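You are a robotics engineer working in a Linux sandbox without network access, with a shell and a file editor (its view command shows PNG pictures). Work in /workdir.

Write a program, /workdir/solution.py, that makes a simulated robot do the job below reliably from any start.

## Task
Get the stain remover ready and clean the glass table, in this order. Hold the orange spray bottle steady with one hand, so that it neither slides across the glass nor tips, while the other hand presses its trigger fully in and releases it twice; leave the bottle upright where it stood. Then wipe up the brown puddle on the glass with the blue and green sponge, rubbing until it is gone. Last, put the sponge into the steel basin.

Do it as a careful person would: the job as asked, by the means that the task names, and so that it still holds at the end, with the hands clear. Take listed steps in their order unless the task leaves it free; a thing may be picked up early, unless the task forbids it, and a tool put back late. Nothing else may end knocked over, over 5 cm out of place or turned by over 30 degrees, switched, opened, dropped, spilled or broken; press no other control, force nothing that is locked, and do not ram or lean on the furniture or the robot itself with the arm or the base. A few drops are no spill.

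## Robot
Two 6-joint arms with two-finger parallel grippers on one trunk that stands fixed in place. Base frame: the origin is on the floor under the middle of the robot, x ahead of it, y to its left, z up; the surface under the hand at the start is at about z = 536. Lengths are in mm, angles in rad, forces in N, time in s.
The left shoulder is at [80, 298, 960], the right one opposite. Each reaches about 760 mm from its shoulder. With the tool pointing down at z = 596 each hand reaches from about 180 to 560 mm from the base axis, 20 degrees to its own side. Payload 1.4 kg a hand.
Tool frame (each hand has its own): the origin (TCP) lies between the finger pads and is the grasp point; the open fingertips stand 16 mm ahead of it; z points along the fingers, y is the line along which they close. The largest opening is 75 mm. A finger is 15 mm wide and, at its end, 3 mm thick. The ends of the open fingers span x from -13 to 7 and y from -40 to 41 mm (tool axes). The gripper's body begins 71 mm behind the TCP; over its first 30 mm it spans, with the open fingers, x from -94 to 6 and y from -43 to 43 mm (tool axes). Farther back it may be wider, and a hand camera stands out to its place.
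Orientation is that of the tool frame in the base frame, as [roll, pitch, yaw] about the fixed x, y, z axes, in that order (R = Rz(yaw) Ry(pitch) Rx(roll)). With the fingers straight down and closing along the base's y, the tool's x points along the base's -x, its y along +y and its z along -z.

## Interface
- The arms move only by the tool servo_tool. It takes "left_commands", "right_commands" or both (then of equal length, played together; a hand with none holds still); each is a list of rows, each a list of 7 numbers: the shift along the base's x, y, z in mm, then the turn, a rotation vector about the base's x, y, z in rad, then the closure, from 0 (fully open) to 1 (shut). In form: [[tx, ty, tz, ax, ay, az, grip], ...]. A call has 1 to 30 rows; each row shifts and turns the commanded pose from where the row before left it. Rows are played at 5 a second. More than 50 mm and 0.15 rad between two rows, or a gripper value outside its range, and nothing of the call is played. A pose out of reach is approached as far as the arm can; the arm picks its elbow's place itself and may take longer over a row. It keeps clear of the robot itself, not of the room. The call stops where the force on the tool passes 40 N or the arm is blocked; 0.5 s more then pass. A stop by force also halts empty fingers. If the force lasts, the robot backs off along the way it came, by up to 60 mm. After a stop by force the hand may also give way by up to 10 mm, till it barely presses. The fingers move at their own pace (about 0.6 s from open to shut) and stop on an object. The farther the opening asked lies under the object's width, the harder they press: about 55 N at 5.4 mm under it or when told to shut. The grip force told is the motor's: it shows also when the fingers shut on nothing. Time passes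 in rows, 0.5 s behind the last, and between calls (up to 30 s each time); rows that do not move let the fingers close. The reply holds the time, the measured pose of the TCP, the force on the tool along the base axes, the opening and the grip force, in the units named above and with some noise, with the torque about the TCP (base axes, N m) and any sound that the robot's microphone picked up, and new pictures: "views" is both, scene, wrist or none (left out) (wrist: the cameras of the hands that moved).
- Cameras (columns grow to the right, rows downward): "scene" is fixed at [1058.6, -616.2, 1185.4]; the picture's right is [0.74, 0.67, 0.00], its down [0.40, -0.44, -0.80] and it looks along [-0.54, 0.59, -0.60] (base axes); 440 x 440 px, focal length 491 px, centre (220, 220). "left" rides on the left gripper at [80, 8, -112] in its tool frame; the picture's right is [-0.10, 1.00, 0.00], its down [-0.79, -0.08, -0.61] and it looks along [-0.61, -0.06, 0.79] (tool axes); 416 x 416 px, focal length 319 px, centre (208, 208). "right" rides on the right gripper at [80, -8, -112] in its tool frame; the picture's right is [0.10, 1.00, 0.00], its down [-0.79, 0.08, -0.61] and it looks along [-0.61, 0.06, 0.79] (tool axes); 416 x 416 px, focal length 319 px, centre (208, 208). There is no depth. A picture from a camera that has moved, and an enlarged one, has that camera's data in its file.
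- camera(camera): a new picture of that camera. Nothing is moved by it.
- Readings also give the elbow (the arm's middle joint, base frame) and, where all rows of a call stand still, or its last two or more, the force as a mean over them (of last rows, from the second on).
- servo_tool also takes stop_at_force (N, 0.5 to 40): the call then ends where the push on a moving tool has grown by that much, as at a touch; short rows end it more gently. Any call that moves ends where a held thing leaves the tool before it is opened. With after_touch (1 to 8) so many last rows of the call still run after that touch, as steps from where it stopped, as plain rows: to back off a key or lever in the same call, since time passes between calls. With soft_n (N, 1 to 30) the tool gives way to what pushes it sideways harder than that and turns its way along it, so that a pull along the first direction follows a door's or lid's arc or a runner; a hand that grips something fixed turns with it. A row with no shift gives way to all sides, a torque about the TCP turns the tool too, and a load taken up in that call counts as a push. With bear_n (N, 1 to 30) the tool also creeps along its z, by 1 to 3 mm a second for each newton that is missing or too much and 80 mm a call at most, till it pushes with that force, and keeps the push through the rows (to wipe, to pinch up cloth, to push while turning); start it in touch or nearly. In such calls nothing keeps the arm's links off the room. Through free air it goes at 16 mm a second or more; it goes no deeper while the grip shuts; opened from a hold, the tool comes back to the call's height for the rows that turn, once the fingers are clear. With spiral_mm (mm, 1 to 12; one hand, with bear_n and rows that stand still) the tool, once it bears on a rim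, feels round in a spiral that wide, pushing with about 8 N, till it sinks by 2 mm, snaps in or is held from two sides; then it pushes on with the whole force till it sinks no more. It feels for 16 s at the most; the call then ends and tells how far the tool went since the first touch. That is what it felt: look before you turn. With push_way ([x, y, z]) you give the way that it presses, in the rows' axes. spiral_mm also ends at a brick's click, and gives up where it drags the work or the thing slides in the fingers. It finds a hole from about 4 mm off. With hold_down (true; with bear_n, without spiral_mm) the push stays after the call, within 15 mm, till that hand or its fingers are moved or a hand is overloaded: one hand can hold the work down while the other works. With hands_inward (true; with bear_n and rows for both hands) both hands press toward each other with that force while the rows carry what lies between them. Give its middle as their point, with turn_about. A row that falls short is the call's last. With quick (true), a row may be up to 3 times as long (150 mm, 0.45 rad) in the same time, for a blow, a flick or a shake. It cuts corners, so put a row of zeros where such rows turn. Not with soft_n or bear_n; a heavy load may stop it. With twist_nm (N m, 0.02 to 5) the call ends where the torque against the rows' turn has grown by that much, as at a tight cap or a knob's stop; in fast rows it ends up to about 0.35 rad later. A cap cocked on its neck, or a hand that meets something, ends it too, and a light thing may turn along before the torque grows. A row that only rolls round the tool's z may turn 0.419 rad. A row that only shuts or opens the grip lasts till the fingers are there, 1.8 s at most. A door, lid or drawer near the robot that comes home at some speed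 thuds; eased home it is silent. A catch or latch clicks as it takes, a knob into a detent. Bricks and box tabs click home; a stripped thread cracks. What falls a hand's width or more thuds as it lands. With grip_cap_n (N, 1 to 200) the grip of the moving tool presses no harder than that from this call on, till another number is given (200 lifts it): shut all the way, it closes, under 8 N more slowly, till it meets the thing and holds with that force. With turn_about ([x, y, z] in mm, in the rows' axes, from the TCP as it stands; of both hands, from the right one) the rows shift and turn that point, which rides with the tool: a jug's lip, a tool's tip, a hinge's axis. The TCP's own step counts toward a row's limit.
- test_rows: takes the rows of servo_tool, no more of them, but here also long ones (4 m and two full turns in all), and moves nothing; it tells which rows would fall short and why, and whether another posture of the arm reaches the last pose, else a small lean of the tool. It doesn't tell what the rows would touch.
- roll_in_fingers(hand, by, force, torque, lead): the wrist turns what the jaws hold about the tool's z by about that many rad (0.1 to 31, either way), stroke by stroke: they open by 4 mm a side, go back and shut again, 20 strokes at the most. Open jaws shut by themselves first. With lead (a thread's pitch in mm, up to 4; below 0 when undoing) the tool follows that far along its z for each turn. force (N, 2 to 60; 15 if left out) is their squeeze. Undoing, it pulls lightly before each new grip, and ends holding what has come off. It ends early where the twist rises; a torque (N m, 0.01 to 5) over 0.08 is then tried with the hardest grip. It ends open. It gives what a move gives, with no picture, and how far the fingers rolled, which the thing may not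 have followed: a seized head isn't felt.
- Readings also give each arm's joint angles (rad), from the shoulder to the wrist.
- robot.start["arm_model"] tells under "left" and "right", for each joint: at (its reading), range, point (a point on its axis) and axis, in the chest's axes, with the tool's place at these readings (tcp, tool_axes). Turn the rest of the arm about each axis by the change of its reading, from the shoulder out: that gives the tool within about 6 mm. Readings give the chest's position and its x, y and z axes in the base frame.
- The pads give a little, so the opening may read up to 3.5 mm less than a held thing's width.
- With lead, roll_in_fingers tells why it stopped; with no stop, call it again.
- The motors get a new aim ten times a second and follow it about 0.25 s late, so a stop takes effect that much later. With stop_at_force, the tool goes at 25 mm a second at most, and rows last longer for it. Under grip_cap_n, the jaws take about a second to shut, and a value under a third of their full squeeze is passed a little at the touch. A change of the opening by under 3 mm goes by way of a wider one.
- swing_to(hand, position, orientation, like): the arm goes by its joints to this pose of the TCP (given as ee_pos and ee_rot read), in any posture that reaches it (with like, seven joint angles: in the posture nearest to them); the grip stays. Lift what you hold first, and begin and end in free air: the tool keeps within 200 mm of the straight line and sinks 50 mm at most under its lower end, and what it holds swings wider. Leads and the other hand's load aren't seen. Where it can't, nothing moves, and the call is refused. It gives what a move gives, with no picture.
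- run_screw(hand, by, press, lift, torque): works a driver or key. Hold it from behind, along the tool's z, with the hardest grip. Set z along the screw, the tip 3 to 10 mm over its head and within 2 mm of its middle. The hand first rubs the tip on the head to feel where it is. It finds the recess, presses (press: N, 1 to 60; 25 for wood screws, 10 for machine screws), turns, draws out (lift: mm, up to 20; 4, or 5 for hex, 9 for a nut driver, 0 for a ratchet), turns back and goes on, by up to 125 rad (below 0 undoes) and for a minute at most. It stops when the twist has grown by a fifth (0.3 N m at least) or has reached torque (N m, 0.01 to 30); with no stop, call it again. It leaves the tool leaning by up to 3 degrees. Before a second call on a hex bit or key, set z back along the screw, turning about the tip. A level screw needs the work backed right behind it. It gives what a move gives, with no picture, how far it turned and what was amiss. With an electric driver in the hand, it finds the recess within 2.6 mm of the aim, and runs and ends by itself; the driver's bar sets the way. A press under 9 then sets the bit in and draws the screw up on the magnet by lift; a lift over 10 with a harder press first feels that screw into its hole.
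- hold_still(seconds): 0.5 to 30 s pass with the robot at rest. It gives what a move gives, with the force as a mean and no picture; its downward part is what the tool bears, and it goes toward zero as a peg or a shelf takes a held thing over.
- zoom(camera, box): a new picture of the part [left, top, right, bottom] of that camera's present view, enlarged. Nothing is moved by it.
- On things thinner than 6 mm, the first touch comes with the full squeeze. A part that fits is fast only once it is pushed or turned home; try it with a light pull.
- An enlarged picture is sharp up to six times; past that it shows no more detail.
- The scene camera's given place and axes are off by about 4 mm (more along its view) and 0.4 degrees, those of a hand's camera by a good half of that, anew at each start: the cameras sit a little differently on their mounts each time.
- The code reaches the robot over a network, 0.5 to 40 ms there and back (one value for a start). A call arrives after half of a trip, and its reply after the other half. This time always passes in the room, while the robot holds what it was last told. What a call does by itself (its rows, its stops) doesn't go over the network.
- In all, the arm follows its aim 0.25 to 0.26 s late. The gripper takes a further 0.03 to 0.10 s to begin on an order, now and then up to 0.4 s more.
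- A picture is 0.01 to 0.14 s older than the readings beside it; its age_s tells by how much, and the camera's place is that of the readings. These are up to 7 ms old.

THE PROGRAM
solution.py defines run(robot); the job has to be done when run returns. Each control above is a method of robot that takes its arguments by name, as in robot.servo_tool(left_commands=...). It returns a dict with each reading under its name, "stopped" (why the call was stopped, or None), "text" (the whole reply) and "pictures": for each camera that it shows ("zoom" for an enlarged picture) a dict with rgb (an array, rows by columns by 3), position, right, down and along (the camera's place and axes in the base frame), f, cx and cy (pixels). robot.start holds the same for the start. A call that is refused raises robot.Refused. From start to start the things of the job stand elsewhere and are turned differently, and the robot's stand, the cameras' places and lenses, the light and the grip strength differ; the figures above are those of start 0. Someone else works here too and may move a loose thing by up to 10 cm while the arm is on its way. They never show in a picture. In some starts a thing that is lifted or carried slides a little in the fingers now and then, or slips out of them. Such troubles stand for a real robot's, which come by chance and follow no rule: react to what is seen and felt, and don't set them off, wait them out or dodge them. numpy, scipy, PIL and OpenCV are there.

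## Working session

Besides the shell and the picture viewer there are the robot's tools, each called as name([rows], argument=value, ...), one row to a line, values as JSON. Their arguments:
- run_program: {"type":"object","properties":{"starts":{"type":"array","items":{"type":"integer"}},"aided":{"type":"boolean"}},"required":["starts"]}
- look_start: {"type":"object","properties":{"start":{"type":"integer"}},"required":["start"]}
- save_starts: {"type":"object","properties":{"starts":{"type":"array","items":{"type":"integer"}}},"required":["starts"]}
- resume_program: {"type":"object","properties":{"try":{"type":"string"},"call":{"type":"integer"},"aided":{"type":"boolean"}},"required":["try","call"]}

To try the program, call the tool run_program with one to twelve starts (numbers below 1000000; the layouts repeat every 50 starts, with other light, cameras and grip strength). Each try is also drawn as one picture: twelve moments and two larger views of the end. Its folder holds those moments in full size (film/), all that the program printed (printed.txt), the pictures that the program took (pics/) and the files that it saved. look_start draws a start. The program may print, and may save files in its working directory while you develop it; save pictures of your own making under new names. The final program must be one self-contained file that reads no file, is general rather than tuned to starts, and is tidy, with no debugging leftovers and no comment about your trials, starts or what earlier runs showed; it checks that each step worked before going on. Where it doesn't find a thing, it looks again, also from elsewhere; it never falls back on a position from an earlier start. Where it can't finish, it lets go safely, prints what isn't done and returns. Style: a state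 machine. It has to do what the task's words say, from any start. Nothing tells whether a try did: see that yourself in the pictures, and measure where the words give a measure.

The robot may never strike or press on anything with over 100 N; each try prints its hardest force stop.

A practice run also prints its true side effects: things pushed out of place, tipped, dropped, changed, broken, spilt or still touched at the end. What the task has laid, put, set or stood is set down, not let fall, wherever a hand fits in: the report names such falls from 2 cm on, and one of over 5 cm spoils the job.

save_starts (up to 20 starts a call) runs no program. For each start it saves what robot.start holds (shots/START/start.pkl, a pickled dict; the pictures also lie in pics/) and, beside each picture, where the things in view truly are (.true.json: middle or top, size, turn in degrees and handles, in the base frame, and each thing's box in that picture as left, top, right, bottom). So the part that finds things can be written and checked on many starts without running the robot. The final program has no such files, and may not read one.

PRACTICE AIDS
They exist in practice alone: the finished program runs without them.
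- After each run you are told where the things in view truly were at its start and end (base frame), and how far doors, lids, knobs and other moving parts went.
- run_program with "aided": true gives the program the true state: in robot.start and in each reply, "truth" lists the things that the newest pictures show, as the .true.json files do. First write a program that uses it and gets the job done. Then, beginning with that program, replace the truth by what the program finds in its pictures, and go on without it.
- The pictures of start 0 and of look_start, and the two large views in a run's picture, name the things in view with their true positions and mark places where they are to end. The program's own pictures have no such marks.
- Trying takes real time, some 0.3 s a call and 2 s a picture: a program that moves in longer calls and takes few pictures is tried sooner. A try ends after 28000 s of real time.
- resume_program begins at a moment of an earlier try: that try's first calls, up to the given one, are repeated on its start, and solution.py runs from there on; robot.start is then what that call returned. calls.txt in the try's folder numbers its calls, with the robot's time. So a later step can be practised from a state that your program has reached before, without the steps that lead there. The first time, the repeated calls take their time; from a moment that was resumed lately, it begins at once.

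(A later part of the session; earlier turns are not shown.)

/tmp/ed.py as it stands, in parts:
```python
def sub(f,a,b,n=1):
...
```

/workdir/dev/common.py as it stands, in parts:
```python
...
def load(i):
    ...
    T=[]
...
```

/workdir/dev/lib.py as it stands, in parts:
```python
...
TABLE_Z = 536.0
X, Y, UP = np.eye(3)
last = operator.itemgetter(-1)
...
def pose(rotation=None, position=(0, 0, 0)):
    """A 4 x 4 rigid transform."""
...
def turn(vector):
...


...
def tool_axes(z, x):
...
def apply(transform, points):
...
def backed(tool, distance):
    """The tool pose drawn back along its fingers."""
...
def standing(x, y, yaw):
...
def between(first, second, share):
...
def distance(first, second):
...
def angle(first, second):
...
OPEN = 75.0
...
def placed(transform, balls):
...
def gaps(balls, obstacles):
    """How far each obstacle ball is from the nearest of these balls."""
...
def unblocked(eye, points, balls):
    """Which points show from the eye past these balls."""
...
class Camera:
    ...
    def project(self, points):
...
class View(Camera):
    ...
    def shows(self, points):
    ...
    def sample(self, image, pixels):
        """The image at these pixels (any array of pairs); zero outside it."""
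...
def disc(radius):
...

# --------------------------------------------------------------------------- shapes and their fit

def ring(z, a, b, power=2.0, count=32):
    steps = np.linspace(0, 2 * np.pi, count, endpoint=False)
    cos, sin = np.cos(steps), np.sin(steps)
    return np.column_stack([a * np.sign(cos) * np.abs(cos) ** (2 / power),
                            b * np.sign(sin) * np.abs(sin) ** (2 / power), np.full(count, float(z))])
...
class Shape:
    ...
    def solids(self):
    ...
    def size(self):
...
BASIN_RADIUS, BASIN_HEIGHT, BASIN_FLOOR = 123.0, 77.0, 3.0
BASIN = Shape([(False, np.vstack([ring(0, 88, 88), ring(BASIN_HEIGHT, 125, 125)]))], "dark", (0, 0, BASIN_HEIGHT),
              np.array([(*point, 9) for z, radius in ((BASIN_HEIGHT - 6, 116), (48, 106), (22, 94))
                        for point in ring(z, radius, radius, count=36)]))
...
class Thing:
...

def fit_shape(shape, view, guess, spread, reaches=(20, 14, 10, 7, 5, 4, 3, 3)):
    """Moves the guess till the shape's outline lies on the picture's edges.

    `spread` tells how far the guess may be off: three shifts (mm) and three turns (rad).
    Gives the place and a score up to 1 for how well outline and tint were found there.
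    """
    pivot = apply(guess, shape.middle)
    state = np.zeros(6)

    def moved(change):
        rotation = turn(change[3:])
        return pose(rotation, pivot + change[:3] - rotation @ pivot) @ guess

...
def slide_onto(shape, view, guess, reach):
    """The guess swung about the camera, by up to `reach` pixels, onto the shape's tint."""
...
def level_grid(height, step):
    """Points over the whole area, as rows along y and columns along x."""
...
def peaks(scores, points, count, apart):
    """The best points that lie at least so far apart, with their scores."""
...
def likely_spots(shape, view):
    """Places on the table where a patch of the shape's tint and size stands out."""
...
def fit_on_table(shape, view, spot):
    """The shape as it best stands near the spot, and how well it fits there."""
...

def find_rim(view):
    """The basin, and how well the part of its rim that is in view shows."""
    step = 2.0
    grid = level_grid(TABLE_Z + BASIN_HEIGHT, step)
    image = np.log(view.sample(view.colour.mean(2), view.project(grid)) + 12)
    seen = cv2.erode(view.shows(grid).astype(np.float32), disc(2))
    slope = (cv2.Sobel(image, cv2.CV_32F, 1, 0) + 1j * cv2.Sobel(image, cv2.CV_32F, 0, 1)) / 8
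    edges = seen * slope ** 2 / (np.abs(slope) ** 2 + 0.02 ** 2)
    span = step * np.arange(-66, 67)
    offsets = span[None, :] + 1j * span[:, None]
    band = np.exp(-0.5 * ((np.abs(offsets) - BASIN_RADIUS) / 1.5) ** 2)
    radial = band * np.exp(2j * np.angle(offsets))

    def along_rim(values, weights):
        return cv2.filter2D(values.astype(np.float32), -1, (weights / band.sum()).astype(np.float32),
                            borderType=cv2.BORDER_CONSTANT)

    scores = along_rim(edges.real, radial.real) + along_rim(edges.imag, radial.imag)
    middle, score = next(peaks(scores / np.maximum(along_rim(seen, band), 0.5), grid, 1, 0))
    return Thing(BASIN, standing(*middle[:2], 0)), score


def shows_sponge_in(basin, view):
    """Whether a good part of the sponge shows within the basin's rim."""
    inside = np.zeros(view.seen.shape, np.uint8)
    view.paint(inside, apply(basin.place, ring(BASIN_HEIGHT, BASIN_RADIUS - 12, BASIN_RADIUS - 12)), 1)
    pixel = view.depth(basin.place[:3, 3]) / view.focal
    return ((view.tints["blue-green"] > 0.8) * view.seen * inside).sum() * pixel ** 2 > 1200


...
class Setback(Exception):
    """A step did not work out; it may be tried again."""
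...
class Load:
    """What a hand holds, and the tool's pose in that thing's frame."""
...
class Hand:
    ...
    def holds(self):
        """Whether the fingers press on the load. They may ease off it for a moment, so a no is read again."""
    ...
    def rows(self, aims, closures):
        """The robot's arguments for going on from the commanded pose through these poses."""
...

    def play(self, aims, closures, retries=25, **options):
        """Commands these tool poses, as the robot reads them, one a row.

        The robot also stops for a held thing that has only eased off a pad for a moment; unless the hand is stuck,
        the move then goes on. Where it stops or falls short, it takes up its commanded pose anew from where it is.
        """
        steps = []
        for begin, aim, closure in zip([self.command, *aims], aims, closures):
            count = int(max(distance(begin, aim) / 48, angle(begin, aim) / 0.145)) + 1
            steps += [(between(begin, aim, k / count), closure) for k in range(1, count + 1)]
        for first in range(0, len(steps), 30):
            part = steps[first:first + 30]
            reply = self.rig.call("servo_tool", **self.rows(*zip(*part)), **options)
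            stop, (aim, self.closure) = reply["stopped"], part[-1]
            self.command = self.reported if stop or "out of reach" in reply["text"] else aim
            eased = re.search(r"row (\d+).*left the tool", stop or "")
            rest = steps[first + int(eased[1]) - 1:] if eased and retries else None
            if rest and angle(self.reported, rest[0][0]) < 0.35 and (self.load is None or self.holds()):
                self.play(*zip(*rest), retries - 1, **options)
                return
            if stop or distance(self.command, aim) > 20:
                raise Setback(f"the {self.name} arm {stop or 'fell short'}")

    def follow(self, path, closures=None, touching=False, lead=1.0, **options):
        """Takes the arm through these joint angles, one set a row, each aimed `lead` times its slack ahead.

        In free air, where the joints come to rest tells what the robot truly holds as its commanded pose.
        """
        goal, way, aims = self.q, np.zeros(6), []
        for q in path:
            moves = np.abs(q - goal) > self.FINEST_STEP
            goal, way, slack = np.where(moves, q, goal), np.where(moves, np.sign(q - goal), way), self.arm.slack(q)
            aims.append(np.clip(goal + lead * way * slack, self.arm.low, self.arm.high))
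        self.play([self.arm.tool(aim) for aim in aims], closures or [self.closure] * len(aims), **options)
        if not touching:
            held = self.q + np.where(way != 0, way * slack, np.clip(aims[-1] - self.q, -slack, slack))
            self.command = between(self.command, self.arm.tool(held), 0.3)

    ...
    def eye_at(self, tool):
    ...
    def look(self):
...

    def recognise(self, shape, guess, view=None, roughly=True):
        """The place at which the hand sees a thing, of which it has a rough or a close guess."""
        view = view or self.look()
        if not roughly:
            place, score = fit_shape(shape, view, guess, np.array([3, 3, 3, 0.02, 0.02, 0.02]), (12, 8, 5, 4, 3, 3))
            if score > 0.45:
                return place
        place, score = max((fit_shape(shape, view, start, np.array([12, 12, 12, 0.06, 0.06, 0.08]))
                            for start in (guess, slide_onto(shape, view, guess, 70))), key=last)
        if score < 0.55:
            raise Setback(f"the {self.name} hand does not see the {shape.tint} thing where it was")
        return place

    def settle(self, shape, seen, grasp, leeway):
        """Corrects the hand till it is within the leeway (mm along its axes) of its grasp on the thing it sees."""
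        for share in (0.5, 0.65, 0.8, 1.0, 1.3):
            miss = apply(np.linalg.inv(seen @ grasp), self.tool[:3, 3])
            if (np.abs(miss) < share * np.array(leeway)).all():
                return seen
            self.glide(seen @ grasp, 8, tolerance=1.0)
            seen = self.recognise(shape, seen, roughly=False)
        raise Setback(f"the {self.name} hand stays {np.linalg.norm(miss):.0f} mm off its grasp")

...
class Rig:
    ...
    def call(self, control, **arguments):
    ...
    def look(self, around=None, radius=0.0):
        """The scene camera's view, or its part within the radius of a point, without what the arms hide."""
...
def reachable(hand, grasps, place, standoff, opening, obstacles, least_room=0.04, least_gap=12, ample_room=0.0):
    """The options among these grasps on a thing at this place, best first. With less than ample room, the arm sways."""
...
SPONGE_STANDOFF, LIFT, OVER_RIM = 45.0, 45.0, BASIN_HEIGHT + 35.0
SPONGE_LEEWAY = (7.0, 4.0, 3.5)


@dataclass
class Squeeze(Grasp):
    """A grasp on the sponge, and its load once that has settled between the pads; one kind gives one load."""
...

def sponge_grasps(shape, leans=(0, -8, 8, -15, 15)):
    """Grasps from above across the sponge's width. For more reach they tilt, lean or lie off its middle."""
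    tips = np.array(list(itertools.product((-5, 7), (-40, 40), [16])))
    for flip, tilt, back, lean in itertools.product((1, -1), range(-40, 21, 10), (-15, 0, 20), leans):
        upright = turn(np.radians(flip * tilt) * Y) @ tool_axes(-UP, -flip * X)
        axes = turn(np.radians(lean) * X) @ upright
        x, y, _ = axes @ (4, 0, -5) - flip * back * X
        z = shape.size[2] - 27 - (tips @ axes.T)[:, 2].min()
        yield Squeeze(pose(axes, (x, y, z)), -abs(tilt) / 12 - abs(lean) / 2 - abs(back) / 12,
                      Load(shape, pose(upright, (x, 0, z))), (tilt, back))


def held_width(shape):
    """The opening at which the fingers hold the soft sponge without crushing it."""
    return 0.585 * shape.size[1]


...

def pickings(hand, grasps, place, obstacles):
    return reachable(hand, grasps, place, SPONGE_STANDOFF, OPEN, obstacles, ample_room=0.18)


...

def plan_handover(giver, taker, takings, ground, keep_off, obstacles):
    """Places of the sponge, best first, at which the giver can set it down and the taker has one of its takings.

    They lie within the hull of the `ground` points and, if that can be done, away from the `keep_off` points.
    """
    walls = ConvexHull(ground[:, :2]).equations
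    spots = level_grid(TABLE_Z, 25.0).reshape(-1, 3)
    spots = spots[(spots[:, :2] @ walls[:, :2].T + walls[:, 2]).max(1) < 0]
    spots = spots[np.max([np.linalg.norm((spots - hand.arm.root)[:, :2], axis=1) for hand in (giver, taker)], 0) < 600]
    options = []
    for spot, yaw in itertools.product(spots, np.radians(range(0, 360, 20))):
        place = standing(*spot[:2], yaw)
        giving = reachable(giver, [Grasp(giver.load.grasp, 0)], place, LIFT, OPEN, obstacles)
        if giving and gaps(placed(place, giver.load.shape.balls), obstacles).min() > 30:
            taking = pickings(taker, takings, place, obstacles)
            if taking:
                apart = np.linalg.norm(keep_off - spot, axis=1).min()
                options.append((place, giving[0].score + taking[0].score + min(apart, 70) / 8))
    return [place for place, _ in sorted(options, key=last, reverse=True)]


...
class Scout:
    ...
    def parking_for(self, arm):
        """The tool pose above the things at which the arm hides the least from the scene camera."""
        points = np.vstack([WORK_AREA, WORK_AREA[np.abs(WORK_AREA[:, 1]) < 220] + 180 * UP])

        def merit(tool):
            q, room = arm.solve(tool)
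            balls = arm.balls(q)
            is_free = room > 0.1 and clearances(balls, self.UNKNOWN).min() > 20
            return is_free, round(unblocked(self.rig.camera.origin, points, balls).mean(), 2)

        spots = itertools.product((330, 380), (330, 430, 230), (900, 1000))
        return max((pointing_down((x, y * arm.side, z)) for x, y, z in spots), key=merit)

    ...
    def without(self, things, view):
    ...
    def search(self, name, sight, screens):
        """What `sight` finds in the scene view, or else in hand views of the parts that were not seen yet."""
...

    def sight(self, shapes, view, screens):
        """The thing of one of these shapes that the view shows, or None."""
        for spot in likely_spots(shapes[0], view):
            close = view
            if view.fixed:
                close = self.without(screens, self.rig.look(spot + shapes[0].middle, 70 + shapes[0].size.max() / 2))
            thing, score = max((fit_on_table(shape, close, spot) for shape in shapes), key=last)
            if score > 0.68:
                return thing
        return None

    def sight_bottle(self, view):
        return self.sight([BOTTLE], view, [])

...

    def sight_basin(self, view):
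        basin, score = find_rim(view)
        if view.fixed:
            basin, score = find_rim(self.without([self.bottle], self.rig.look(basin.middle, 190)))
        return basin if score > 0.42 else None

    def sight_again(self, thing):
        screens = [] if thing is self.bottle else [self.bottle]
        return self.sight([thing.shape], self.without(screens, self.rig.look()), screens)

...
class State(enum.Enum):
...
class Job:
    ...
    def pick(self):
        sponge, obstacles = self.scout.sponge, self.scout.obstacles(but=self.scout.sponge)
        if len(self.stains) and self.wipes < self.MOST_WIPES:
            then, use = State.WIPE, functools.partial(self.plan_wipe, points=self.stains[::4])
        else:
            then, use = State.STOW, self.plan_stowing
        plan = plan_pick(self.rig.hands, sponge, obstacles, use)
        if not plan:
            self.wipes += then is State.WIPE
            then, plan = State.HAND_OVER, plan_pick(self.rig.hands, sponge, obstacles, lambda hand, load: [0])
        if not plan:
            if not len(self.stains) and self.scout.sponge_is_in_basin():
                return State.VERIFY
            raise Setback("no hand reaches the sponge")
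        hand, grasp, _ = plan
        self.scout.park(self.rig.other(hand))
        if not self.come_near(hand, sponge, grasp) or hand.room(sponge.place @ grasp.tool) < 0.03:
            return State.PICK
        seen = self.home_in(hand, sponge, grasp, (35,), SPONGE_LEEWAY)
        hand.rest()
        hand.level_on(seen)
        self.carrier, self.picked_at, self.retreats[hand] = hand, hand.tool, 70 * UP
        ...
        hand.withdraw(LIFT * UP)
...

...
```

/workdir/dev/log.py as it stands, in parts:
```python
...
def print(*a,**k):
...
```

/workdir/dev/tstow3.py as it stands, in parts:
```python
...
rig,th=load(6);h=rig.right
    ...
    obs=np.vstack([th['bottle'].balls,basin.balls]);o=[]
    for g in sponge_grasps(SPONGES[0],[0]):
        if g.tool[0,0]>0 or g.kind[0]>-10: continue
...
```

View /workdir/a.png

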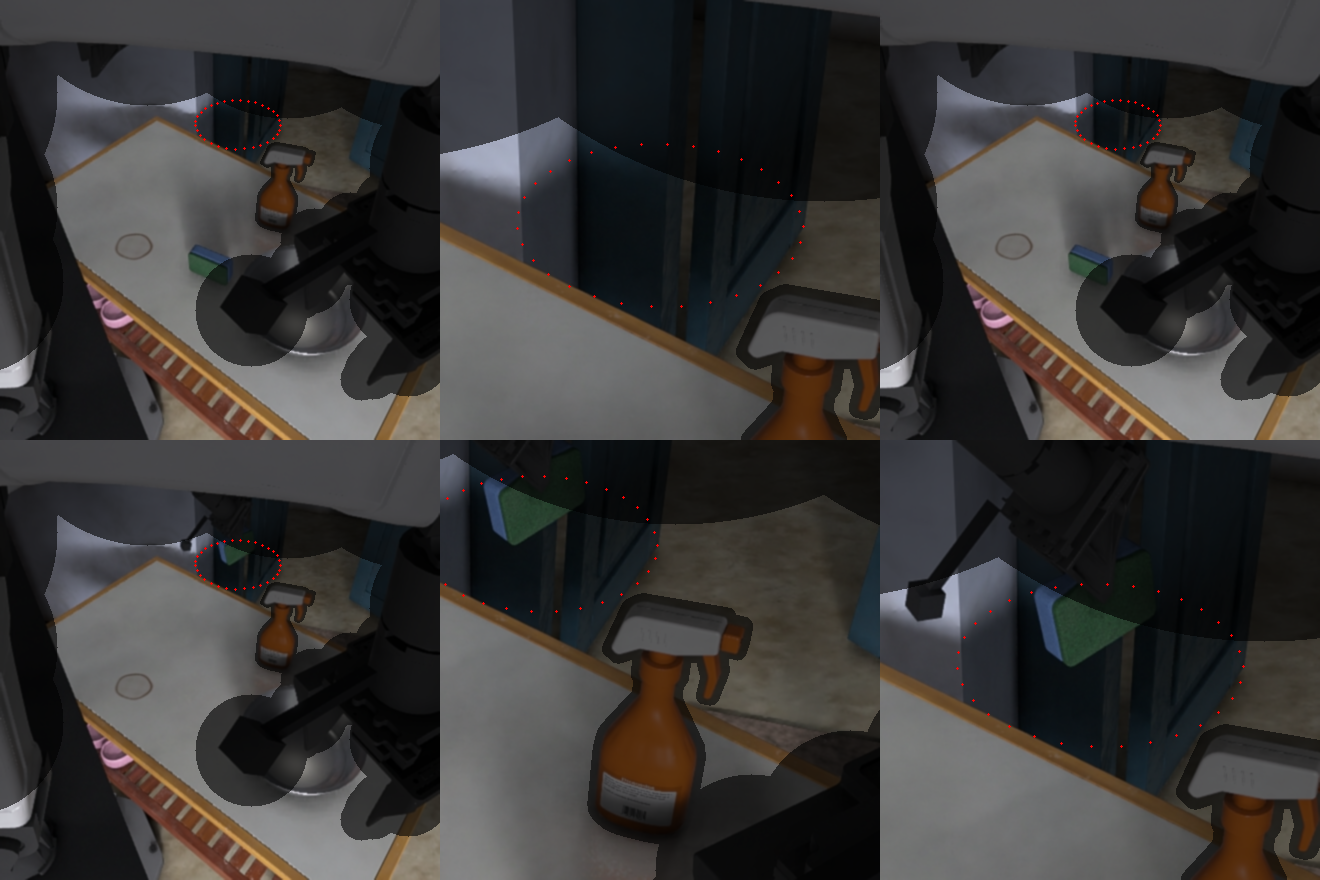

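```bash
cd /workdir; rm -rf /tmp/src_070; cp -r src /tmp/src_070; PYTHONPATH=/tmp python3 - <<'E'
from ed import sub,between
between('40_finding.py','def find_rim(view):','def shows_sponge_in','''def find_rim(view):
    """The basin, and how well its rim shows. Edges that also run outside the rim count less: they are straight."""
    step = 2.0
    grid = level_grid(TABLE_Z + BASIN_HEIGHT, step)
    image = np.log(view.sample(view.colour.mean(2), view.project(grid)) + 12)
    seen = cv2.erode(view.shows(grid).astype(np.float32), disc(2))
    slope = (cv2.Sobel(image, cv2.CV_32F, 1, 0) + 1j * cv2.Sobel(image, cv2.CV_32F, 0, 1)) / 8
    edges = seen * slope ** 2 / (np.abs(slope) ** 2 + 0.02 ** 2)
    span = np.arange(-156, 157, step)
    offsets = span[None, :] + 1j * span[:, None]

    def band(radius, width):
        weights = np.exp(-0.5 * ((np.abs(offsets) - radius) / width) ** 2)
        return weights / weights.sum()

    def summed(values, weights):
        return cv2.filter2D(values.astype(np.float32), -1, weights.astype(np.float32), borderType=cv2.BORDER_CONSTANT)

    rim = band(BASIN_RADIUS, 1.5)
    radial = (rim - 0.5 * band(BASIN_RADIUS + 17, 6)) * np.exp(2j * np.angle(offsets))
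    scores = (summed(edges.real, radial.real) + summed(edges.imag, radial.imag)) / np.maximum(summed(seen, rim), 0.65)
    middle, score = next(peaks(scores, grid, 1, 0))
    return Thing(BASIN, standing(*middle[:2], 0)), score


''')
between('65_scout.py','    def sight_basin(self, view):','    def sight_again','''    def sight_basin(self, view):
        """The basin that the view shows, or None. Far from its last place it has to show more plainly."""
        basin, score = find_rim(view)
        if view.fixed:
            basin, score = find_rim(self.without([self.bottle], self.rig.look(basin.middle, 190)))
        is_far = self.basin is not None and distance(basin.place, self.basin.place) > 130
        return basin if score > (0.6 if is_far else 0.47) else None

''')
sub('65_scout.py','itertools.product((330, 380), (330, 430, 230), (900, 1000))','itertools.product((330, 380, 280), (330, 430, 230, 130), (900, 1000))')
between('65_scout.py','    def sight(self, shapes, view, screens):','    def sight_bottle','''    def sight(self, shapes, view, screens):
        """The thing of one of these shapes that the view shows, or None."""
        fits = [(None, 0.68)]
        for spot in likely_spots(shapes[0], view):
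            close = view
            if view.fixed:
                close = self.without(screens, self.rig.look(spot + shapes[0].middle, 70 + shapes[0].size.max() / 2))
            fits += [fit_on_table(shape, close, spot) for shape in shapes]
            if max(map(last, fits)) > 0.8:
                break
        return max(fits, key=last)[0]

''')
between('50_motion.py','    def recognise(self','    def settle(','''    def recognise(self, shape, guess, view=None, roughly=True):
        """The place at which the hand sees a thing, of which it has a rough or a close guess."""
        view, fits = view or self.look(), []
        if not roughly:
            fits += [fit_shape(shape, view, guess, np.array([3, 3, 3, 0.02, 0.02, 0.02]), (28, 20, 14, 10, 7, 5, 4, 3, 3))]
        if roughly or last(fits[0]) < 0.6:
            fits += [fit_shape(shape, view, start, np.array([12, 12, 12, 0.06, 0.06, 0.08]))
                     for start in (guess, slide_onto(shape, view, guess, 70))]
        place, score = max(fits, key=last)
        if score < (0.55 if roughly else 0.5):
            raise Setback(f"the {self.name} hand does not see the {shape.tint} thing where it was")
        return place

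''')
between('50_motion.py','    def play(self','    def follow(','''    def in_short_steps(self, steps):
        """These (pose, closure) steps from the commanded pose on, each split till it fits into a row."""
        for (begin, _), (aim, closure) in itertools.pairwise([(self.command, None), *steps]):
            count = int(max(distance(begin, aim) / 48, angle(begin, aim) / 0.145)) + 1
            yield from ((between(begin, aim, k / count), closure) for k in range(1, count + 1))

    def play(self, aims, closures, **options):
        """Commands these tool poses, as the robot reads them, one a row.

        The robot ends a call at a row that falls short, and for a held thing that has only eased off a pad for a
        moment. It then takes up its commanded pose anew from where it is, and unless the hand is stuck the move goes on.
        """
        steps, retries = [*zip(aims, closures)], 25
        while steps := [*self.in_short_steps(steps)]:
            reply = self.rig.call("servo_tool", **self.rows(*zip(*steps[:30])), **options)
            stop = reply["stopped"]
            eased = re.search(r"row (\\d+).*left the tool", stop or "")
            ended = eased or re.search(r"out of reach.*?row (\\d+)", reply["text"])
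            played = int(ended[1]) if ended else min(len(steps), 30)
            aim, self.closure = steps[played - 1]
            self.command = self.reported if stop or ended else aim
            if eased and retries and angle(self.reported, aim) < 0.35 and (self.load is None or self.holds()):
                played, retries = played - 1, retries - 1
            elif stop or distance(self.command, aim) > 20:
                raise Setback(f"the {self.name} arm {stop or 'fell short'}")
            steps = steps[played:]

''')
between('62_sponge.py','def sponge_grasps(','def held_width','''def sponge_grasps(shape, depths=(DEEP,), leans=(0, -8, 8, -15, 15)):
    """Grasps from above across the sponge's width. For more reach they tilt, lean or lie off its middle."""
    tips = np.array(list(itertools.product((-5, 7), (-40, 40), [16])))
    for flip, tilt, back, depth, lean in itertools.product((1, -1), range(-40, 21, 10), (-18, 0, 20), depths, leans):
        upright = turn(np.radians(flip * tilt) * Y) @ tool_axes(-UP, -flip * X)
        axes = turn(np.radians(lean) * X) @ upright
        x, y, _ = axes @ (4, 0, -5) - flip * back * X
        z = shape.size[2] - depth - (tips @ axes.T)[:, 2].min()
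        yield Squeeze(pose(axes, (x, y, z)), -abs(tilt) / 12 - abs(lean) / 2 - abs(back) / 12 - (DEEP - depth) / 3,
                      Load(shape, pose(upright, (x, 0, z))), (tilt, back, depth))


''')
sub('62_sponge.py','SPONGE_LEEWAY = (7.0, 4.0, 3.5)\n','SPONGE_LEEWAY = (7.0, 4.0, 3.5)\nDEEP, SHALLOW = 27.0, 19.0\n')
between('62_sponge.py','def pickings(','def plan_handover','''def pickings(hand, grasps, sponge, obstacles):
    """The options among these grasps on the sponge, best first. Nothing should hide it from the hand's camera."""
    options = reachable(hand, grasps, sponge.place, SPONGE_STANDOFF, OPEN, obstacles, ample_room=0.18)
    corners, screens = apply(sponge.place, sponge.shape.solids[0][2::5]), obstacles + [0, 0, 0, 10]
    for option in options:
        tools = (backed(sponge.place @ option.grasp.tool, back) for back in (0, SPONGE_STANDOFF))
        option.score -= 12 * sum(1 - unblocked(hand.eye_at(tool)[:3, 3], corners, screens).mean() for tool in tools)
    return sorted(options, key=lambda option: -option.score)


def plan_pick(hands, sponge, obstacles, depths, plan_use):
    """The hand and grasp that best serve a use, which `plan_use(hand, load)` plans and scores; or None."""
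    options = []
    for hand in hands:
        kinds = {}
        for option in pickings(hand, sponge_grasps(sponge.shape, depths), sponge, obstacles):
            kinds.setdefault(option.grasp.kind, option)
        for option in kinds.values():
            use = plan_use(hand, option.grasp.load)
            if use:
                options.append((hand, option.grasp, option.score + last(use)))
    return max(options, key=last, default=None)


''')
sub('62_sponge.py','''        if giving and gaps(placed(place, giver.load.shape.balls), obstacles).min() > 30:
            taking = pickings(taker, takings, place, obstacles)''','''        sponge = Thing(giver.load.shape, place)
        if giving and gaps(sponge.balls, obstacles).min() > 30:
            taking = pickings(taker, takings, sponge, obstacles)''')
sub('70_job.py','''            then, use = State.WIPE, functools.partial(self.plan_wipe, points=self.stains[::4])
        else:
            then, use = State.STOW, self.plan_stowing
        plan = plan_pick(self.rig.hands, sponge, obstacles, use)
        if not plan:
            self.wipes += then is State.WIPE
            then, plan = State.HAND_OVER, plan_pick(self.rig.hands, sponge, obstacles, lambda hand, load: [0])
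''','''            then, depths, use = State.WIPE, [DEEP], functools.partial(self.plan_wipe, points=self.stains[::4])
        else:
            then, depths, use = State.STOW, [DEEP, SHALLOW], self.plan_stowing
        plan = plan_pick(self.rig.hands, sponge, obstacles, depths, use)
        if not plan:
            self.wipes += then is State.WIPE
            then, plan = State.HAND_OVER, plan_pick(self.rig.hands, sponge, obstacles, [DEEP], lambda *_: [0])
''')
E
awk 'length>120{print FILENAME": "$0}' src/*; cd dev; cat ../src/[0-9]* > lib.py; sed -i 's/sponge_grasps(SPONGES\[0\],\[0\])/sponge_grasps(SPONGES[0],(DEEP,SHALLOW),[0])/' tstow2.py tstow3.py; python3 tstow2.py; python3 tstow3.py; ls t*.py
```

```text
src/50_motion.py:         moment. It then takes up its commanded pose anew from where it is, and unless the hand is stuck the move goes on.
src/50_motion.py:             fits += [fit_shape(shape, view, guess, np.array([3, 3, 3, 0.02, 0.02, 0.02]), (28, 20, 14, 10, 7, 5, 4, 3, 3))]
6 0 (-30, -18, 19.0) score -16.2 mid [-21.1  -1.7  42.5] tip 35 room 0.13 gap 13
6 -4 (-30, -18, 19.0) score -21.0 mid [-21.1  -1.7  42.5] tip 35 room 0.08 gap 13
6 4 (-30, -18, 19.0) score -12.7 mid [-30.7  -2.5  36.9] tip 25 room 0.12 gap 13
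0 0 (-30, -18, 19.0) score -11.2 mid [-30.5  -3.9  36.9] tip 25 room 0.17 gap 13
0 -4 (-20, -18, 19.0) score -14.9 mid [-32.9  -4.2  42.5] tip 35 room 0.16 gap 14
0 4 (-40, -18, 19.0) score -8.3 mid [-27.9  -3.6  30.4] tip 15 room 0.16 gap 13
21 0 (-30, 0, 27.0) score -0.5 mid [-16.   -2.4  30.4] tip 15 room 0.29 gap 14
21 -4 (-30, 0, 27.0) score -2.1 mid [-16.   -2.4  30.4] tip 15 room 0.18 gap 14
21 4 (-30, 0, 27.0) score 0.8 mid [-14.6  -2.2  26.7] tip 10 room 0.25 gap 16
19 0 (-40, -18, 27.0) score -5.5 mid [-28.1  -0.8  30.4] tip 15 room 0.18 gap 12
19 -4 (-40, -18, 19.0) score -8.5 mid [-28.1  -0.8  30.4] tip 15 room 0.15 gap 13
19 4 (-30, 0, 27.0) score -3.3 mid [-16.1  -0.4  30.4] tip 15 room 0.12 gap 14
5 0 (-30, 0, 27.0) score -0.2 mid [-14.7  -1.4  26.7] tip 10 room 0.17 gap 16
5 -4 (-30, 0, 27.0) score -1.6 mid [-16.1  -1.5  30.4] tip 15 room 0.21 gap 14
5 4 (-30, 0, 27.0) score 1.4 mid [-14.7  -1.4  26.7] tip 10 room 0.28 gap 16
7 0 (-20, 0, 27.0) score 2.0 mid [-16.1  -0.6  30.4] tip 15 room 0.26 gap 22
7 -4 (-30, 0, 27.0) score 1.1 mid [-14.8  -0.6  26.7] tip 10 room 0.25 gap 17
7 4 (-20, 0, 27.0) score 3.4 mid [-14.8  -0.6  26.7] tip 10 room 0.21 gap 24
[(682, 779, 6, 740.0, -244.0, 960), (668, 754, 0, 723.0, -215.0, 960), (653, 767, 19, 713.0, -282.0, 960), (623, 707, 21, 676.0, -208.0, 960), (621, 720, 5, 678.0, -243.0, 960), (615, 737, 13, 675.0, -295.0, 960), (600, 712, 24, 659.0, -270.0, 960), (598, 714, 7, 658.0, -276.0, 960), (579, 666, 17, 632.0, -209.0, 960), (574, 668, 26, 629.0, -226.0, 960)]
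0 0 (-30, -18, 19.0) score -16.2 mid [-21.1  -1.7  42.5] tip 35 room 0.13 gap 13
0 -4 (-30, -18, 19.0) score -21.0 mid [-21.1  -1.7  42.5] tip 35 room 0.08 gap 13
0 4 (-30, -18, 19.0) score -12.7 mid [-30.7  -2.5  36.9] tip 25 room 0.12 gap 13
10 0 (-10, -18, 19.0) score -22.7 mid [-35.2  -2.9  46.8] tip 45 room 0.09 gap 15
10 -4 (-30, -18, 19.0) score -31.7 mid [-33.1  -2.7  52.5] tip 35 room 0.14 gap 12
10 4 (-20, -18, 19.0) score -17.9 mid [-33.1  -2.7  42.5] tip 35 room 0.1 gap 14
20 0 (-30, -18, 19.0) score -34.4 mid [-33.1  -2.6  52.5] tip 35 room 0.1 gap 12
20 -4 (-20, -18, 19.0) score -38.2 mid [-35.2  -2.8  56.8] tip 45 room 0.11 gap 14
20 4 (-10, -18, 19.0) score -24.2 mid [-35.2  -2.8  46.8] tip 45 room 0.07 gap 15
30 0 (-20, -18, 19.0) score -41.5 mid [-35.2  -2.8  56.8] tip 45 room 0.08 gap 14
30 -4 (-30, -18, 19.0) score -51.9 mid [-45.   -3.6  62.5] tip 35 room 0.1 gap 17
30 4 (-20, -18, 19.0) score -37.5 mid [-35.2  -2.8  56.8] tip 45 room 0.12 gap 14
40 0 (-30, -18, 19.0) score -54.7 mid [-46.1  -3.6  64.8] tip 40 room 0.14 gap 14
40 -4 (-30, -18, 19.0) score -57.9 mid [-46.1  -3.6  64.8] tip 40 room 0.1 gap 14
40 4 (-20, 0, 19.0) score -50.5 mid [-45.   -3.5  62.5] tip 35 room 0.11 gap 13
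60 0 None
60 -4 None
60 4 None
t.py
t1.py
t2.py
t21.py
t22.py
tall.py
tcast.py
tcast2.py
tcast3.py
tcast4.py
terr.py
tfind.py
tfind2.py
tfind3.py
tflip.py
tflip2.py
tflip3.py
tlow.py
tlow2.py
tmeet.py
tmoved.py
tpark.py
tpinch.py
tpinch2.py
tplan.py
tpump.py
tpump2.py
trim.py
trim2.py
trim3.py
trim4.py
troute.py
tseat.py
tsee.py
tstain.py
tstow.py
tstow2.py
tstow3.py
tstowroute.py
ttab.py
ttight.py
twipe2.py
tz2.py
tzoom.py
```

```bash
cd /workdir; PYTHONPATH=/tmp python3 - <<'E'
from ed import sub,between
sub('50_motion.py','''        The robot ends a call at a row that falls short, and for a held thing that has only eased off a pad for a
        moment. It then takes up its commanded pose anew from where it is, and unless the hand is stuck the move goes on.
''','''        The robot ends a call at a row that falls short, or where a held thing has only eased off a pad for a moment,
        and takes up its commanded pose anew from where it is. Unless the hand is stuck, the move then goes on.
''')
sub('50_motion.py','''            fits += [fit_shape(shape, view, guess, np.array([3, 3, 3, 0.02, 0.02, 0.02]), (28, 20, 14, 10, 7, 5, 4, 3, 3))]
''','''            fits += [fit_shape(shape, view, guess, np.array([3, 3, 3, 0.02, 0.02, 0.02]), (28, *REACHES))]
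''')
sub('30_vision.py','def fit_shape(shape, view, guess, spread, reaches=(20, 14, 10, 7, 5, 4, 3, 3)):','def fit_shape(shape, view, guess, spread, reaches=REACHES):')
sub('30_vision.py','''# --------------------------------------------------------------------------- shapes and their fit

''','''# --------------------------------------------------------------------------- shapes and their fit

REACHES = (20, 14, 10, 7, 5, 4, 3, 3)


''')
sub('30_vision.py','''    `spread` tells how far the guess may be off: three shifts (mm) and three turns (rad).
    Gives the place''','''    `spread` tells how far the guess may be off: three shifts (mm) and three turns (rad). Round by round, edges
    are sought within the `reaches` (pixels). Gives the place''')
E
grep -n -A4 "spread. tells" src/30_vision.py; cd dev; cat ../src/[0-9]* > lib.py; cat > tlat.py <<'E'
from common import *
import glob,re
np.set_printoptions(precision=1)
out=[]
for d in sorted(glob.glob('/workdir/runs/0[67]*_start*')):
    S=sorted(glob.glob(d+'/see_*.pkl'))
    if not S: continue
    M={}
    for l in open(d+'/moves.txt'):
        m=re.match(r'(\d+) (\w+).* pos (\[.*?\]) rot (\[.*?\])',l);M[int(m[1])]=pose(Rotation.from_euler('xyz',eval(m[4])).as_matrix(),eval(m[3]))
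    P=[(int(f[-7:-4]),pickle.load(open(f,'rb'))) for f in S]
    for (n,a),(m,b) in zip(P,P[1:]):
        if a['tint']=='orange' or b['tint']=='orange' or a['roughly'] or b['roughly']: continue
        za=(np.linalg.inv(a['fit'])@a['tool'])[2,3]
        if za<40: continue
        tw=a['tool'][:3,:3]@a['reported'][:3,:3].T;sh=a['tool'][:3,3]-a['reported'][:3,3]
        fit=b['fit'] if b['score']>.8 else a['fit']
        ys=[apply(np.linalg.inv(fit),apply(pose(tw@M[k][:3,:3],M[k][:3,3]+sh),(0,0,14)))[1] for k in range(n+1,m) if k in M]
        y0=apply(np.linalg.inv(fit),apply(a['tool'],(0,0,14)))[1]
        out.append((abs(ys[0]),np.abs(ys).max(),abs(y0),d[14:],n,np.array(ys),b['score']))
o=np.array([r[:3] for r in out]);print(len(o),np.percentile(o,[50,90,98,100],axis=0))
for r in sorted(out,key=lambda r:-r[1])[:12]: print(r[3:5],round(r[2],1),r[5],round(r[6],2))
E
python3 tlat.py
```

```text
334:    `spread` tells how far the guess may be off: three shifts (mm) and three turns (rad). Round by round, edges
335-    are sought within the `reaches` (pixels). Gives the place and a score up to 1 for how well outline and tint were found there.
336-    """
337-    pivot = apply(guess, shape.middle)
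338-    state = np.zeros(6)
95 [[0.8 1.1 1. ]
 [2.3 2.9 2.9]
 [3.1 4.6 5.4]
 [4.5 5.8 7.7]]
('070_start525', 159) 0.7 [ 1.9  4.3  5.8  0.1 -5.  -2.9 -1.1] 0.35
('070_start523', 135) 1.5 [ 1.   3.2 -1.4  5.4  0.4] 0.97
('068_start405', 147) 1.3 [-4.5 -1.9] 0.8
('061_start176', 81) 0.2 [-1.4  4.2  0.8] 0.97
('069_start416', 91) 0.5 [-2.1  1.4 -4.2  0.7] 0.98
('070_start525', 106) 1.6 [ 0.5  2.4  3.4 -3.1  4.1  0.7] 0.97
('069_start418', 91) 1.3 [3.9 0.8] 0.98
('070_start523', 88) 1.5 [-0.3 -1.   3.8 -0.4] 0.98
('062_start276', 132) 1.1 [-2.1  3.7 -1.8] 0.97
('069_start413', 108) 1.5 [-3.  -0.3] 0.96
('069_start415', 144) 1.4 [2.6 2.7 2.8] 0.97
('062_start171', 86) 3.8 [-2.8] 0.88
```

```bash
cd /workdir; wc -l src/*; awk 'length>120 {print FILENAME": "FNR}' src/*; sed -n 325,345p src/30_vision.py; cat src/50_motion.py
```

```text
    7 src/00_head.py
  101 src/10_geometry.py
  205 src/20_arm.py
  377 src/30_vision.py
  140 src/40_finding.py
  318 src/50_motion.py
  180 src/60_grasps.py
  156 src/62_sponge.py
  167 src/65_scout.py
  383 src/70_job.py
 2034 total
src/30_vision.py: 335
    strength = np.where(kinds[:, None] != 0, drop, contrast) * (seen[:, :-8] & seen[:, 8:])
    strength *= np.exp(-0.5 * (steps[4:-4] / reach) ** 2)
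    best = strength.max(1)
    return steps[4:-4][strength.argmax(1)], np.clip(2 * best, 0, 1) * (best > 0.08)


def fit_shape(shape, view, guess, spread, reaches=REACHES):
    """Moves the guess till the shape's outline lies on the picture's edges.

    `spread` tells how far the guess may be off: three shifts (mm) and three turns (rad). Round by round, edges
    are sought within the `reaches` (pixels). Gives the place and a score up to 1 for how well outline and tint were found there.
    """
    pivot = apply(guess, shape.middle)
    state = np.zeros(6)

    def moved(change):
        rotation = turn(change[3:])
        return pose(rotation, pivot + change[:3] - rotation @ pivot) @ guess

    found = 0.0
    for reach in reaches:
# --------------------------------------------------------------------------- moving

class Setback(Exception):
    """A step did not work out; it may be tried again."""


@dataclass
class Load:
    """What a hand holds, and the tool's pose in that thing's frame."""

    shape: Shape
    grasp: np.ndarray

    @property
    def balls(self):
        return placed(np.linalg.inv(self.grasp), self.shape.balls)


class Hand:
    """Drives one arm and its camera.

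    The joints stick, so each is aimed past its goal by its slack. The tool lies off its reading by `twist` and
    `shift`, as the camera last measured them; all poses given to a hand or told by it have that error taken out.
    """

    FINEST_STEP = np.array([1.2, 1.2, 2.0, 2.5, 3.0, 6.0]) / 1000

    def __init__(self, rig, name):
        self.rig, self.name = rig, name
        self.arm = Arm(rig.robot.start, name)
        self.command, self.closure = self.reported, 0.0
        self.twist, self.shift = np.eye(3), np.zeros(3)
        self.load, self.tried = None, []
        self.camera = Camera(rig.robot.start["pictures"][name])
        self.mount = np.linalg.inv(self.reported) @ self.camera.place
        self.mount_errors = [(np.zeros(3), 0.01)]

    @property
    def reported(self):
        reading = self.rig.reading
        return pose(Rotation.from_euler("xyz", reading[self.name + "_ee_rot"]).as_matrix(),
                    reading[self.name + "_ee_pos"])

    @property
    def tool(self):
        return self.truly(self.reported)

    @property
    def q(self):
        return self.arm.solve(self.reported)[0]

    @property
    def opening(self):
        return self.rig.reading[self.name + "_opening"]

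    @property
    def squeeze(self):
        return self.rig.reading[self.name + "_grip_force"]

    @property
    def cargo(self):
        return None if self.load is None else self.load.balls

    def holds(self):
        """Whether the fingers press on the load. They may ease off it for a moment, so a no is read again."""
        for _ in range(4):
            if self.squeeze > 2 and self.opening > held_width(self.load.shape) - 6:
                return True
            self.rig.call("hold_still", seconds=0.5)
        return False

    def balls(self, q=None):
        """Balls over the arm as it truly lies when it reads these joint angles, or its present ones."""
        tool = self.tool if q is None else self.truly(self.arm.tool(q))
        return self.arm.balls(self.arm.solve(tool)[0], self.opening, self.cargo)

    def truly(self, read):
        return pose(self.twist @ read[:3, :3], read[:3, 3] + self.shift)

    def as_read(self, tool):
        return pose(self.twist.T @ tool[:3, :3], tool[:3, 3] - self.shift)

    def room(self, tool):
        return self.arm.solve(self.as_read(tool))[1]

    def rows(self, aims, closures):
        """The robot's arguments for going on from the commanded pose through these poses."""
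        rows = [[*(aim - begin)[:3, 3], *turn_between(begin, aim), closure]
                for begin, aim, closure in zip([self.command, *aims], aims, closures)]
        return {self.name + "_commands": np.round(rows, 6).tolist()}

    def in_short_steps(self, steps):
        """These (pose, closure) steps from the commanded pose on, each split till it fits into a row."""
        for (begin, _), (aim, closure) in itertools.pairwise([(self.command, None), *steps]):
            count = int(max(distance(begin, aim) / 48, angle(begin, aim) / 0.145)) + 1
            yield from ((between(begin, aim, k / count), closure) for k in range(1, count + 1))

    def play(self, aims, closures, **options):
        """Commands these tool poses, as the robot reads them, one a row.

        The robot ends a call at a row that falls short, or where a held thing has only eased off a pad for a moment,
        and takes up its commanded pose anew from where it is. Unless the hand is stuck, the move then goes on.
        """
        steps, retries = [*zip(aims, closures)], 25
        while steps := [*self.in_short_steps(steps)]:
            reply = self.rig.call("servo_tool", **self.rows(*zip(*steps[:30])), **options)
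            stop = reply["stopped"]
            eased = re.search(r"row (\d+).*left the tool", stop or "")
            ended = eased or re.search(r"out of reach.*?row (\d+)", reply["text"])
            played = int(ended[1]) if ended else min(len(steps), 30)
            aim, self.closure = steps[played - 1]
            self.command = self.reported if stop or ended else aim
            if eased and retries and angle(self.reported, aim) < 0.35 and (self.load is None or self.holds()):
                played, retries = played - 1, retries - 1
            elif stop or distance(self.command, aim) > 20:
                raise Setback(f"the {self.name} arm {stop or 'fell short'}")
            steps = steps[played:]

    def follow(self, path, closures=None, touching=False, lead=1.0, **options):
        """Takes the arm through these joint angles, one set a row, each aimed `lead` times its slack ahead.

        In free air, where the joints come to rest tells what the robot truly holds as its commanded pose.
        """
        goal, way, aims = self.q, np.zeros(6), []
        for q in path:
            moves = np.abs(q - goal) > self.FINEST_STEP
            goal, way, slack = np.where(moves, q, goal), np.where(moves, np.sign(q - goal), way), self.arm.slack(q)
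            aims.append(np.clip(goal + lead * way * slack, self.arm.low, self.arm.high))
        self.play([self.arm.tool(aim) for aim in aims], closures or [self.closure] * len(aims), **options)
        if not touching:
            held = self.q + np.where(way != 0, way * slack, np.clip(aims[-1] - self.q, -slack, slack))
            self.command = between(self.command, self.arm.tool(held), 0.3)

    def joints_for(self, tool):
        q = self.arm.nearest(self.as_read(tool))
        if q is None:
            raise Setback(f"the {self.name} arm does not reach there")
        return q

    def glide(self, goal, step=10.0, tolerance=None, touching=False):
        """Moves in a straight line and, with a tolerance (mm), corrects till it is there."""
        begin = self.tool
        count = int(max(distance(begin, goal) / step, angle(begin, goal) / 0.1)) + 1
        path = [self.joints_for(between(begin, goal, k / count)) for k in range(1, count + 1)]
        self.follow(path, touching=touching)
        aim = self.arm.tool(path[-1])
        for attempt in range(6 if tolerance else 0):
            if max(distance(self.reported, aim), 60 * angle(self.reported, aim)) < tolerance + 0.35 * attempt:
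                break
            self.follow(path[-1:], lead=0.9)

    def withdraw(self, offset):
        """Moves straight by the offset, or by as much of it as the arm reaches."""
        for share in (1.0, 0.7, 0.4):
            if self.arm.nearest(shifted(self.reported, share * offset)) is not None:
                self.glide(shifted(self.tool, share * offset))
                return

    def can_follow(self, path):
        """Whether the robot, which keeps clear of itself, takes the arm along these joint angles."""
        aims = [self.arm.tool(q) for q in path[::-(len(path) // 30 + 1)][::-1]]
        return "short" not in self.rig.call("test_rows", **self.rows(aims, [self.closure] * len(aims)))["text"]

    def can_enter(self, tool):
        """Whether the arm can come onto this tool pose along its fingers."""
        path = [self.arm.nearest(self.as_read(backed(tool, back))) for back in (40, 20, 0)]
        return all(q is not None for q in path) and self.can_follow(path)

    def route(self, goal, obstacles):
        """Joint angles in small steps that lead to the goal past the obstacles, or None."""
        try:
            end = self.joints_for(goal)
        except Setback:
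            return None
        paths = plan_routes(self.arm, self.q, end, lambda q: clearances(self.balls(q), obstacles))
        return next(filter(self.can_follow, itertools.islice(paths, 6)), None)

    def travel_to_first(self, goals, obstacles):
        """Moves to the first of these goals that has a route clear of the obstacles and the other arm, and gives it."""
        obstacles = np.vstack([obstacles, self.rig.other(self).balls()])
        for goal in goals[:15]:
            path = self.route(goal, obstacles)
            if path:
                self.follow(path[1:-3:2] + path[-3:])
                return goal
        raise Setback(f"the {self.name} arm has no free route")

    def travel(self, goal, obstacles):
        self.travel_to_first([goal], obstacles)

    def rest(self):
        """Aims each joint where it is, so that its friction holds it either way."""
        self.play([self.reported], [self.closure])

    def bear_down(self, point, force):
        """Presses what the fingers hold onto the table, over this point, till the hand is moved again.

        It presses less where the command would lie so far off that the robot takes the arm for blocked.
        """
        begin = self.q
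        give = self.arm.bearing(begin, point - self.shift, force) - begin
        give *= min(1.0, 80 / distance(self.arm.tool(begin + give), self.reported))
        aims = [self.arm.tool(begin + share * give) for share in (0.3, 0.6, 1, 1)]
        with contextlib.suppress(Setback):
            self.play(aims, [self.closure] * len(aims))

    def set_jaws(self, opening, force=None):
        options, rows = ({}, 3) if force is None else ({"grip_cap_n": force}, 7)
        self.play([self.command] * rows, [closure_for(opening)] * rows, **options)

    def check_mount(self, picture):
        """Notes how far the open fingers show from where the camera's stated place puts them."""
        view, tool = View(picture), self.reported
        view.seen[int(view.project(apply(tool, (7, 0, -22)))[1]):] = 0
        spread = np.array([3, 3, 3, 0.001, 0.001, 0.001])
        place, found = fit_shape(fingers_shape(self.opening), view, tool, spread, (10, 6, 4, 3))
        self.mount_errors.append((apply(np.linalg.inv(tool), place[:3, 3]), found ** 4))

    def eye_at(self, tool):
        errors, weights = zip(*self.mount_errors)
        return tool @ shifted(self.mount, -np.average(errors, 0, weights))

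    def look(self):
        picture = self.rig.picture("camera", camera=self.name)
        if self.opening > OPEN - 3 and len(self.mount_errors) < 6:
            self.check_mount(picture)
        gripper = picture["rgb"][-70:-5, 60:-60]
        view = View(picture, colour_cast(gripper))
        view.place = self.eye_at(self.tool)
        view.hide(self.tool, hand_solids(self.opening), 0.02)
        view.hide_balls(self.rig.other(self).balls())
        if self.load:
            view.hide(self.tool @ np.linalg.inv(self.load.grasp), self.load.shape.solids, 0.04)
        return view

    def facing(self, tool, point, share):
        """The tool pose turned by this share of what brings the point into the free middle of the hand's picture."""
        eye = self.eye_at(tool)
        return swung(tool, eye[:3, 3], eye[:3, :3] @ (0, -0.18, 1), point - eye[:3, 3], share)

    def recognise(self, shape, guess, view=None, roughly=True):
        """The place at which the hand sees a thing, of which it has a rough or a close guess."""
        view, fits = view or self.look(), []
        if not roughly:
            fits += [fit_shape(shape, view, guess, np.array([3, 3, 3, 0.02, 0.02, 0.02]), (28, *REACHES))]
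        if roughly or last(fits[0]) < 0.6:
            fits += [fit_shape(shape, view, start, np.array([12, 12, 12, 0.06, 0.06, 0.08]))
                     for start in (guess, slide_onto(shape, view, guess, 70))]
        place, score = max(fits, key=last)
        if score < (0.55 if roughly else 0.5):
            raise Setback(f"the {self.name} hand does not see the {shape.tint} thing where it was")
        return place

    def settle(self, shape, seen, grasp, leeway):
        """Corrects the hand till it is within the leeway (mm along its axes) of its grasp on the thing it sees."""
        for share in (0.5, 0.65, 0.8, 1.0, 1.3):
            miss = apply(np.linalg.inv(seen @ grasp), self.tool[:3, 3])
            if (np.abs(miss) < share * np.array(leeway)).all():
                return seen
            self.glide(seen @ grasp, 8, tolerance=1.0)
            seen = self.recognise(shape, seen, roughly=False)
        raise Setback(f"the {self.name} hand stays {np.linalg.norm(miss):.0f} mm off its grasp")

    def correct(self, seen, place):
        """Takes the hand to lie so that a thing which shows at `seen` is at `place`."""
        tool = place @ np.linalg.inv(seen) @ self.tool
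        self.twist, self.shift = tool[:3, :3] @ self.reported[:3, :3].T, tool[:3, 3] - self.reported[:3, 3]

    def level_on(self, seen):
        """Corrects the hand's lean and height by a thing that stands on the table, and gives the thing's place."""
        place = levelled(seen, self.tool[:3, 3])
        self.correct(seen, place)
        return place


def closure_for(opening):
    return float(np.clip(1 - opening / OPEN, 0, 1))


class Rig:
    """The robot with its newest readings."""

    def __init__(self, robot):
        self.robot = robot
        self.reading = dict(robot.start)
        self.camera = View(robot.start["pictures"]["scene"])
        self.cast = colour_cast(self.camera.sample(self.camera.colour, self.camera.project(WORK_AREA)))
        self.left, self.right = Hand(self, "left"), Hand(self, "right")
        self.hands = (self.left, self.right)

    def other(self, hand):
        return self.right if hand is self.left else self.left

    def call(self, control, **arguments):
        try:
            reply = getattr(self.robot, control)(**arguments)
        except self.robot.Refused as refusal:
            raise Setback(f"{control} was refused: {refusal}") from refusal
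        self.reading.update(reply)
        return reply

    def picture(self, control, **arguments):
        return next(iter(self.call(control, **arguments)["pictures"].values()))

    def look(self, around=None, radius=0.0):
        """The scene camera's view, or its part within the radius of a point, without what the arms hide."""
        if around is None:
            picture = self.picture("camera", camera="scene")
        else:
            half = np.clip(radius * self.camera.focal / self.camera.depth(around), 30, self.camera.size.min() / 2)
            middle = np.clip(self.camera.project(around), half, self.camera.size - half)
            picture = self.picture("zoom", camera="scene", box=[*(middle - half).tolist(), *(middle + half).tolist()])
        view = View(picture, self.cast, fixed=True)
        for hand in self.hands:
            view.hide_balls(hand.balls() + [0, 0, 0, 6])
        return view
```

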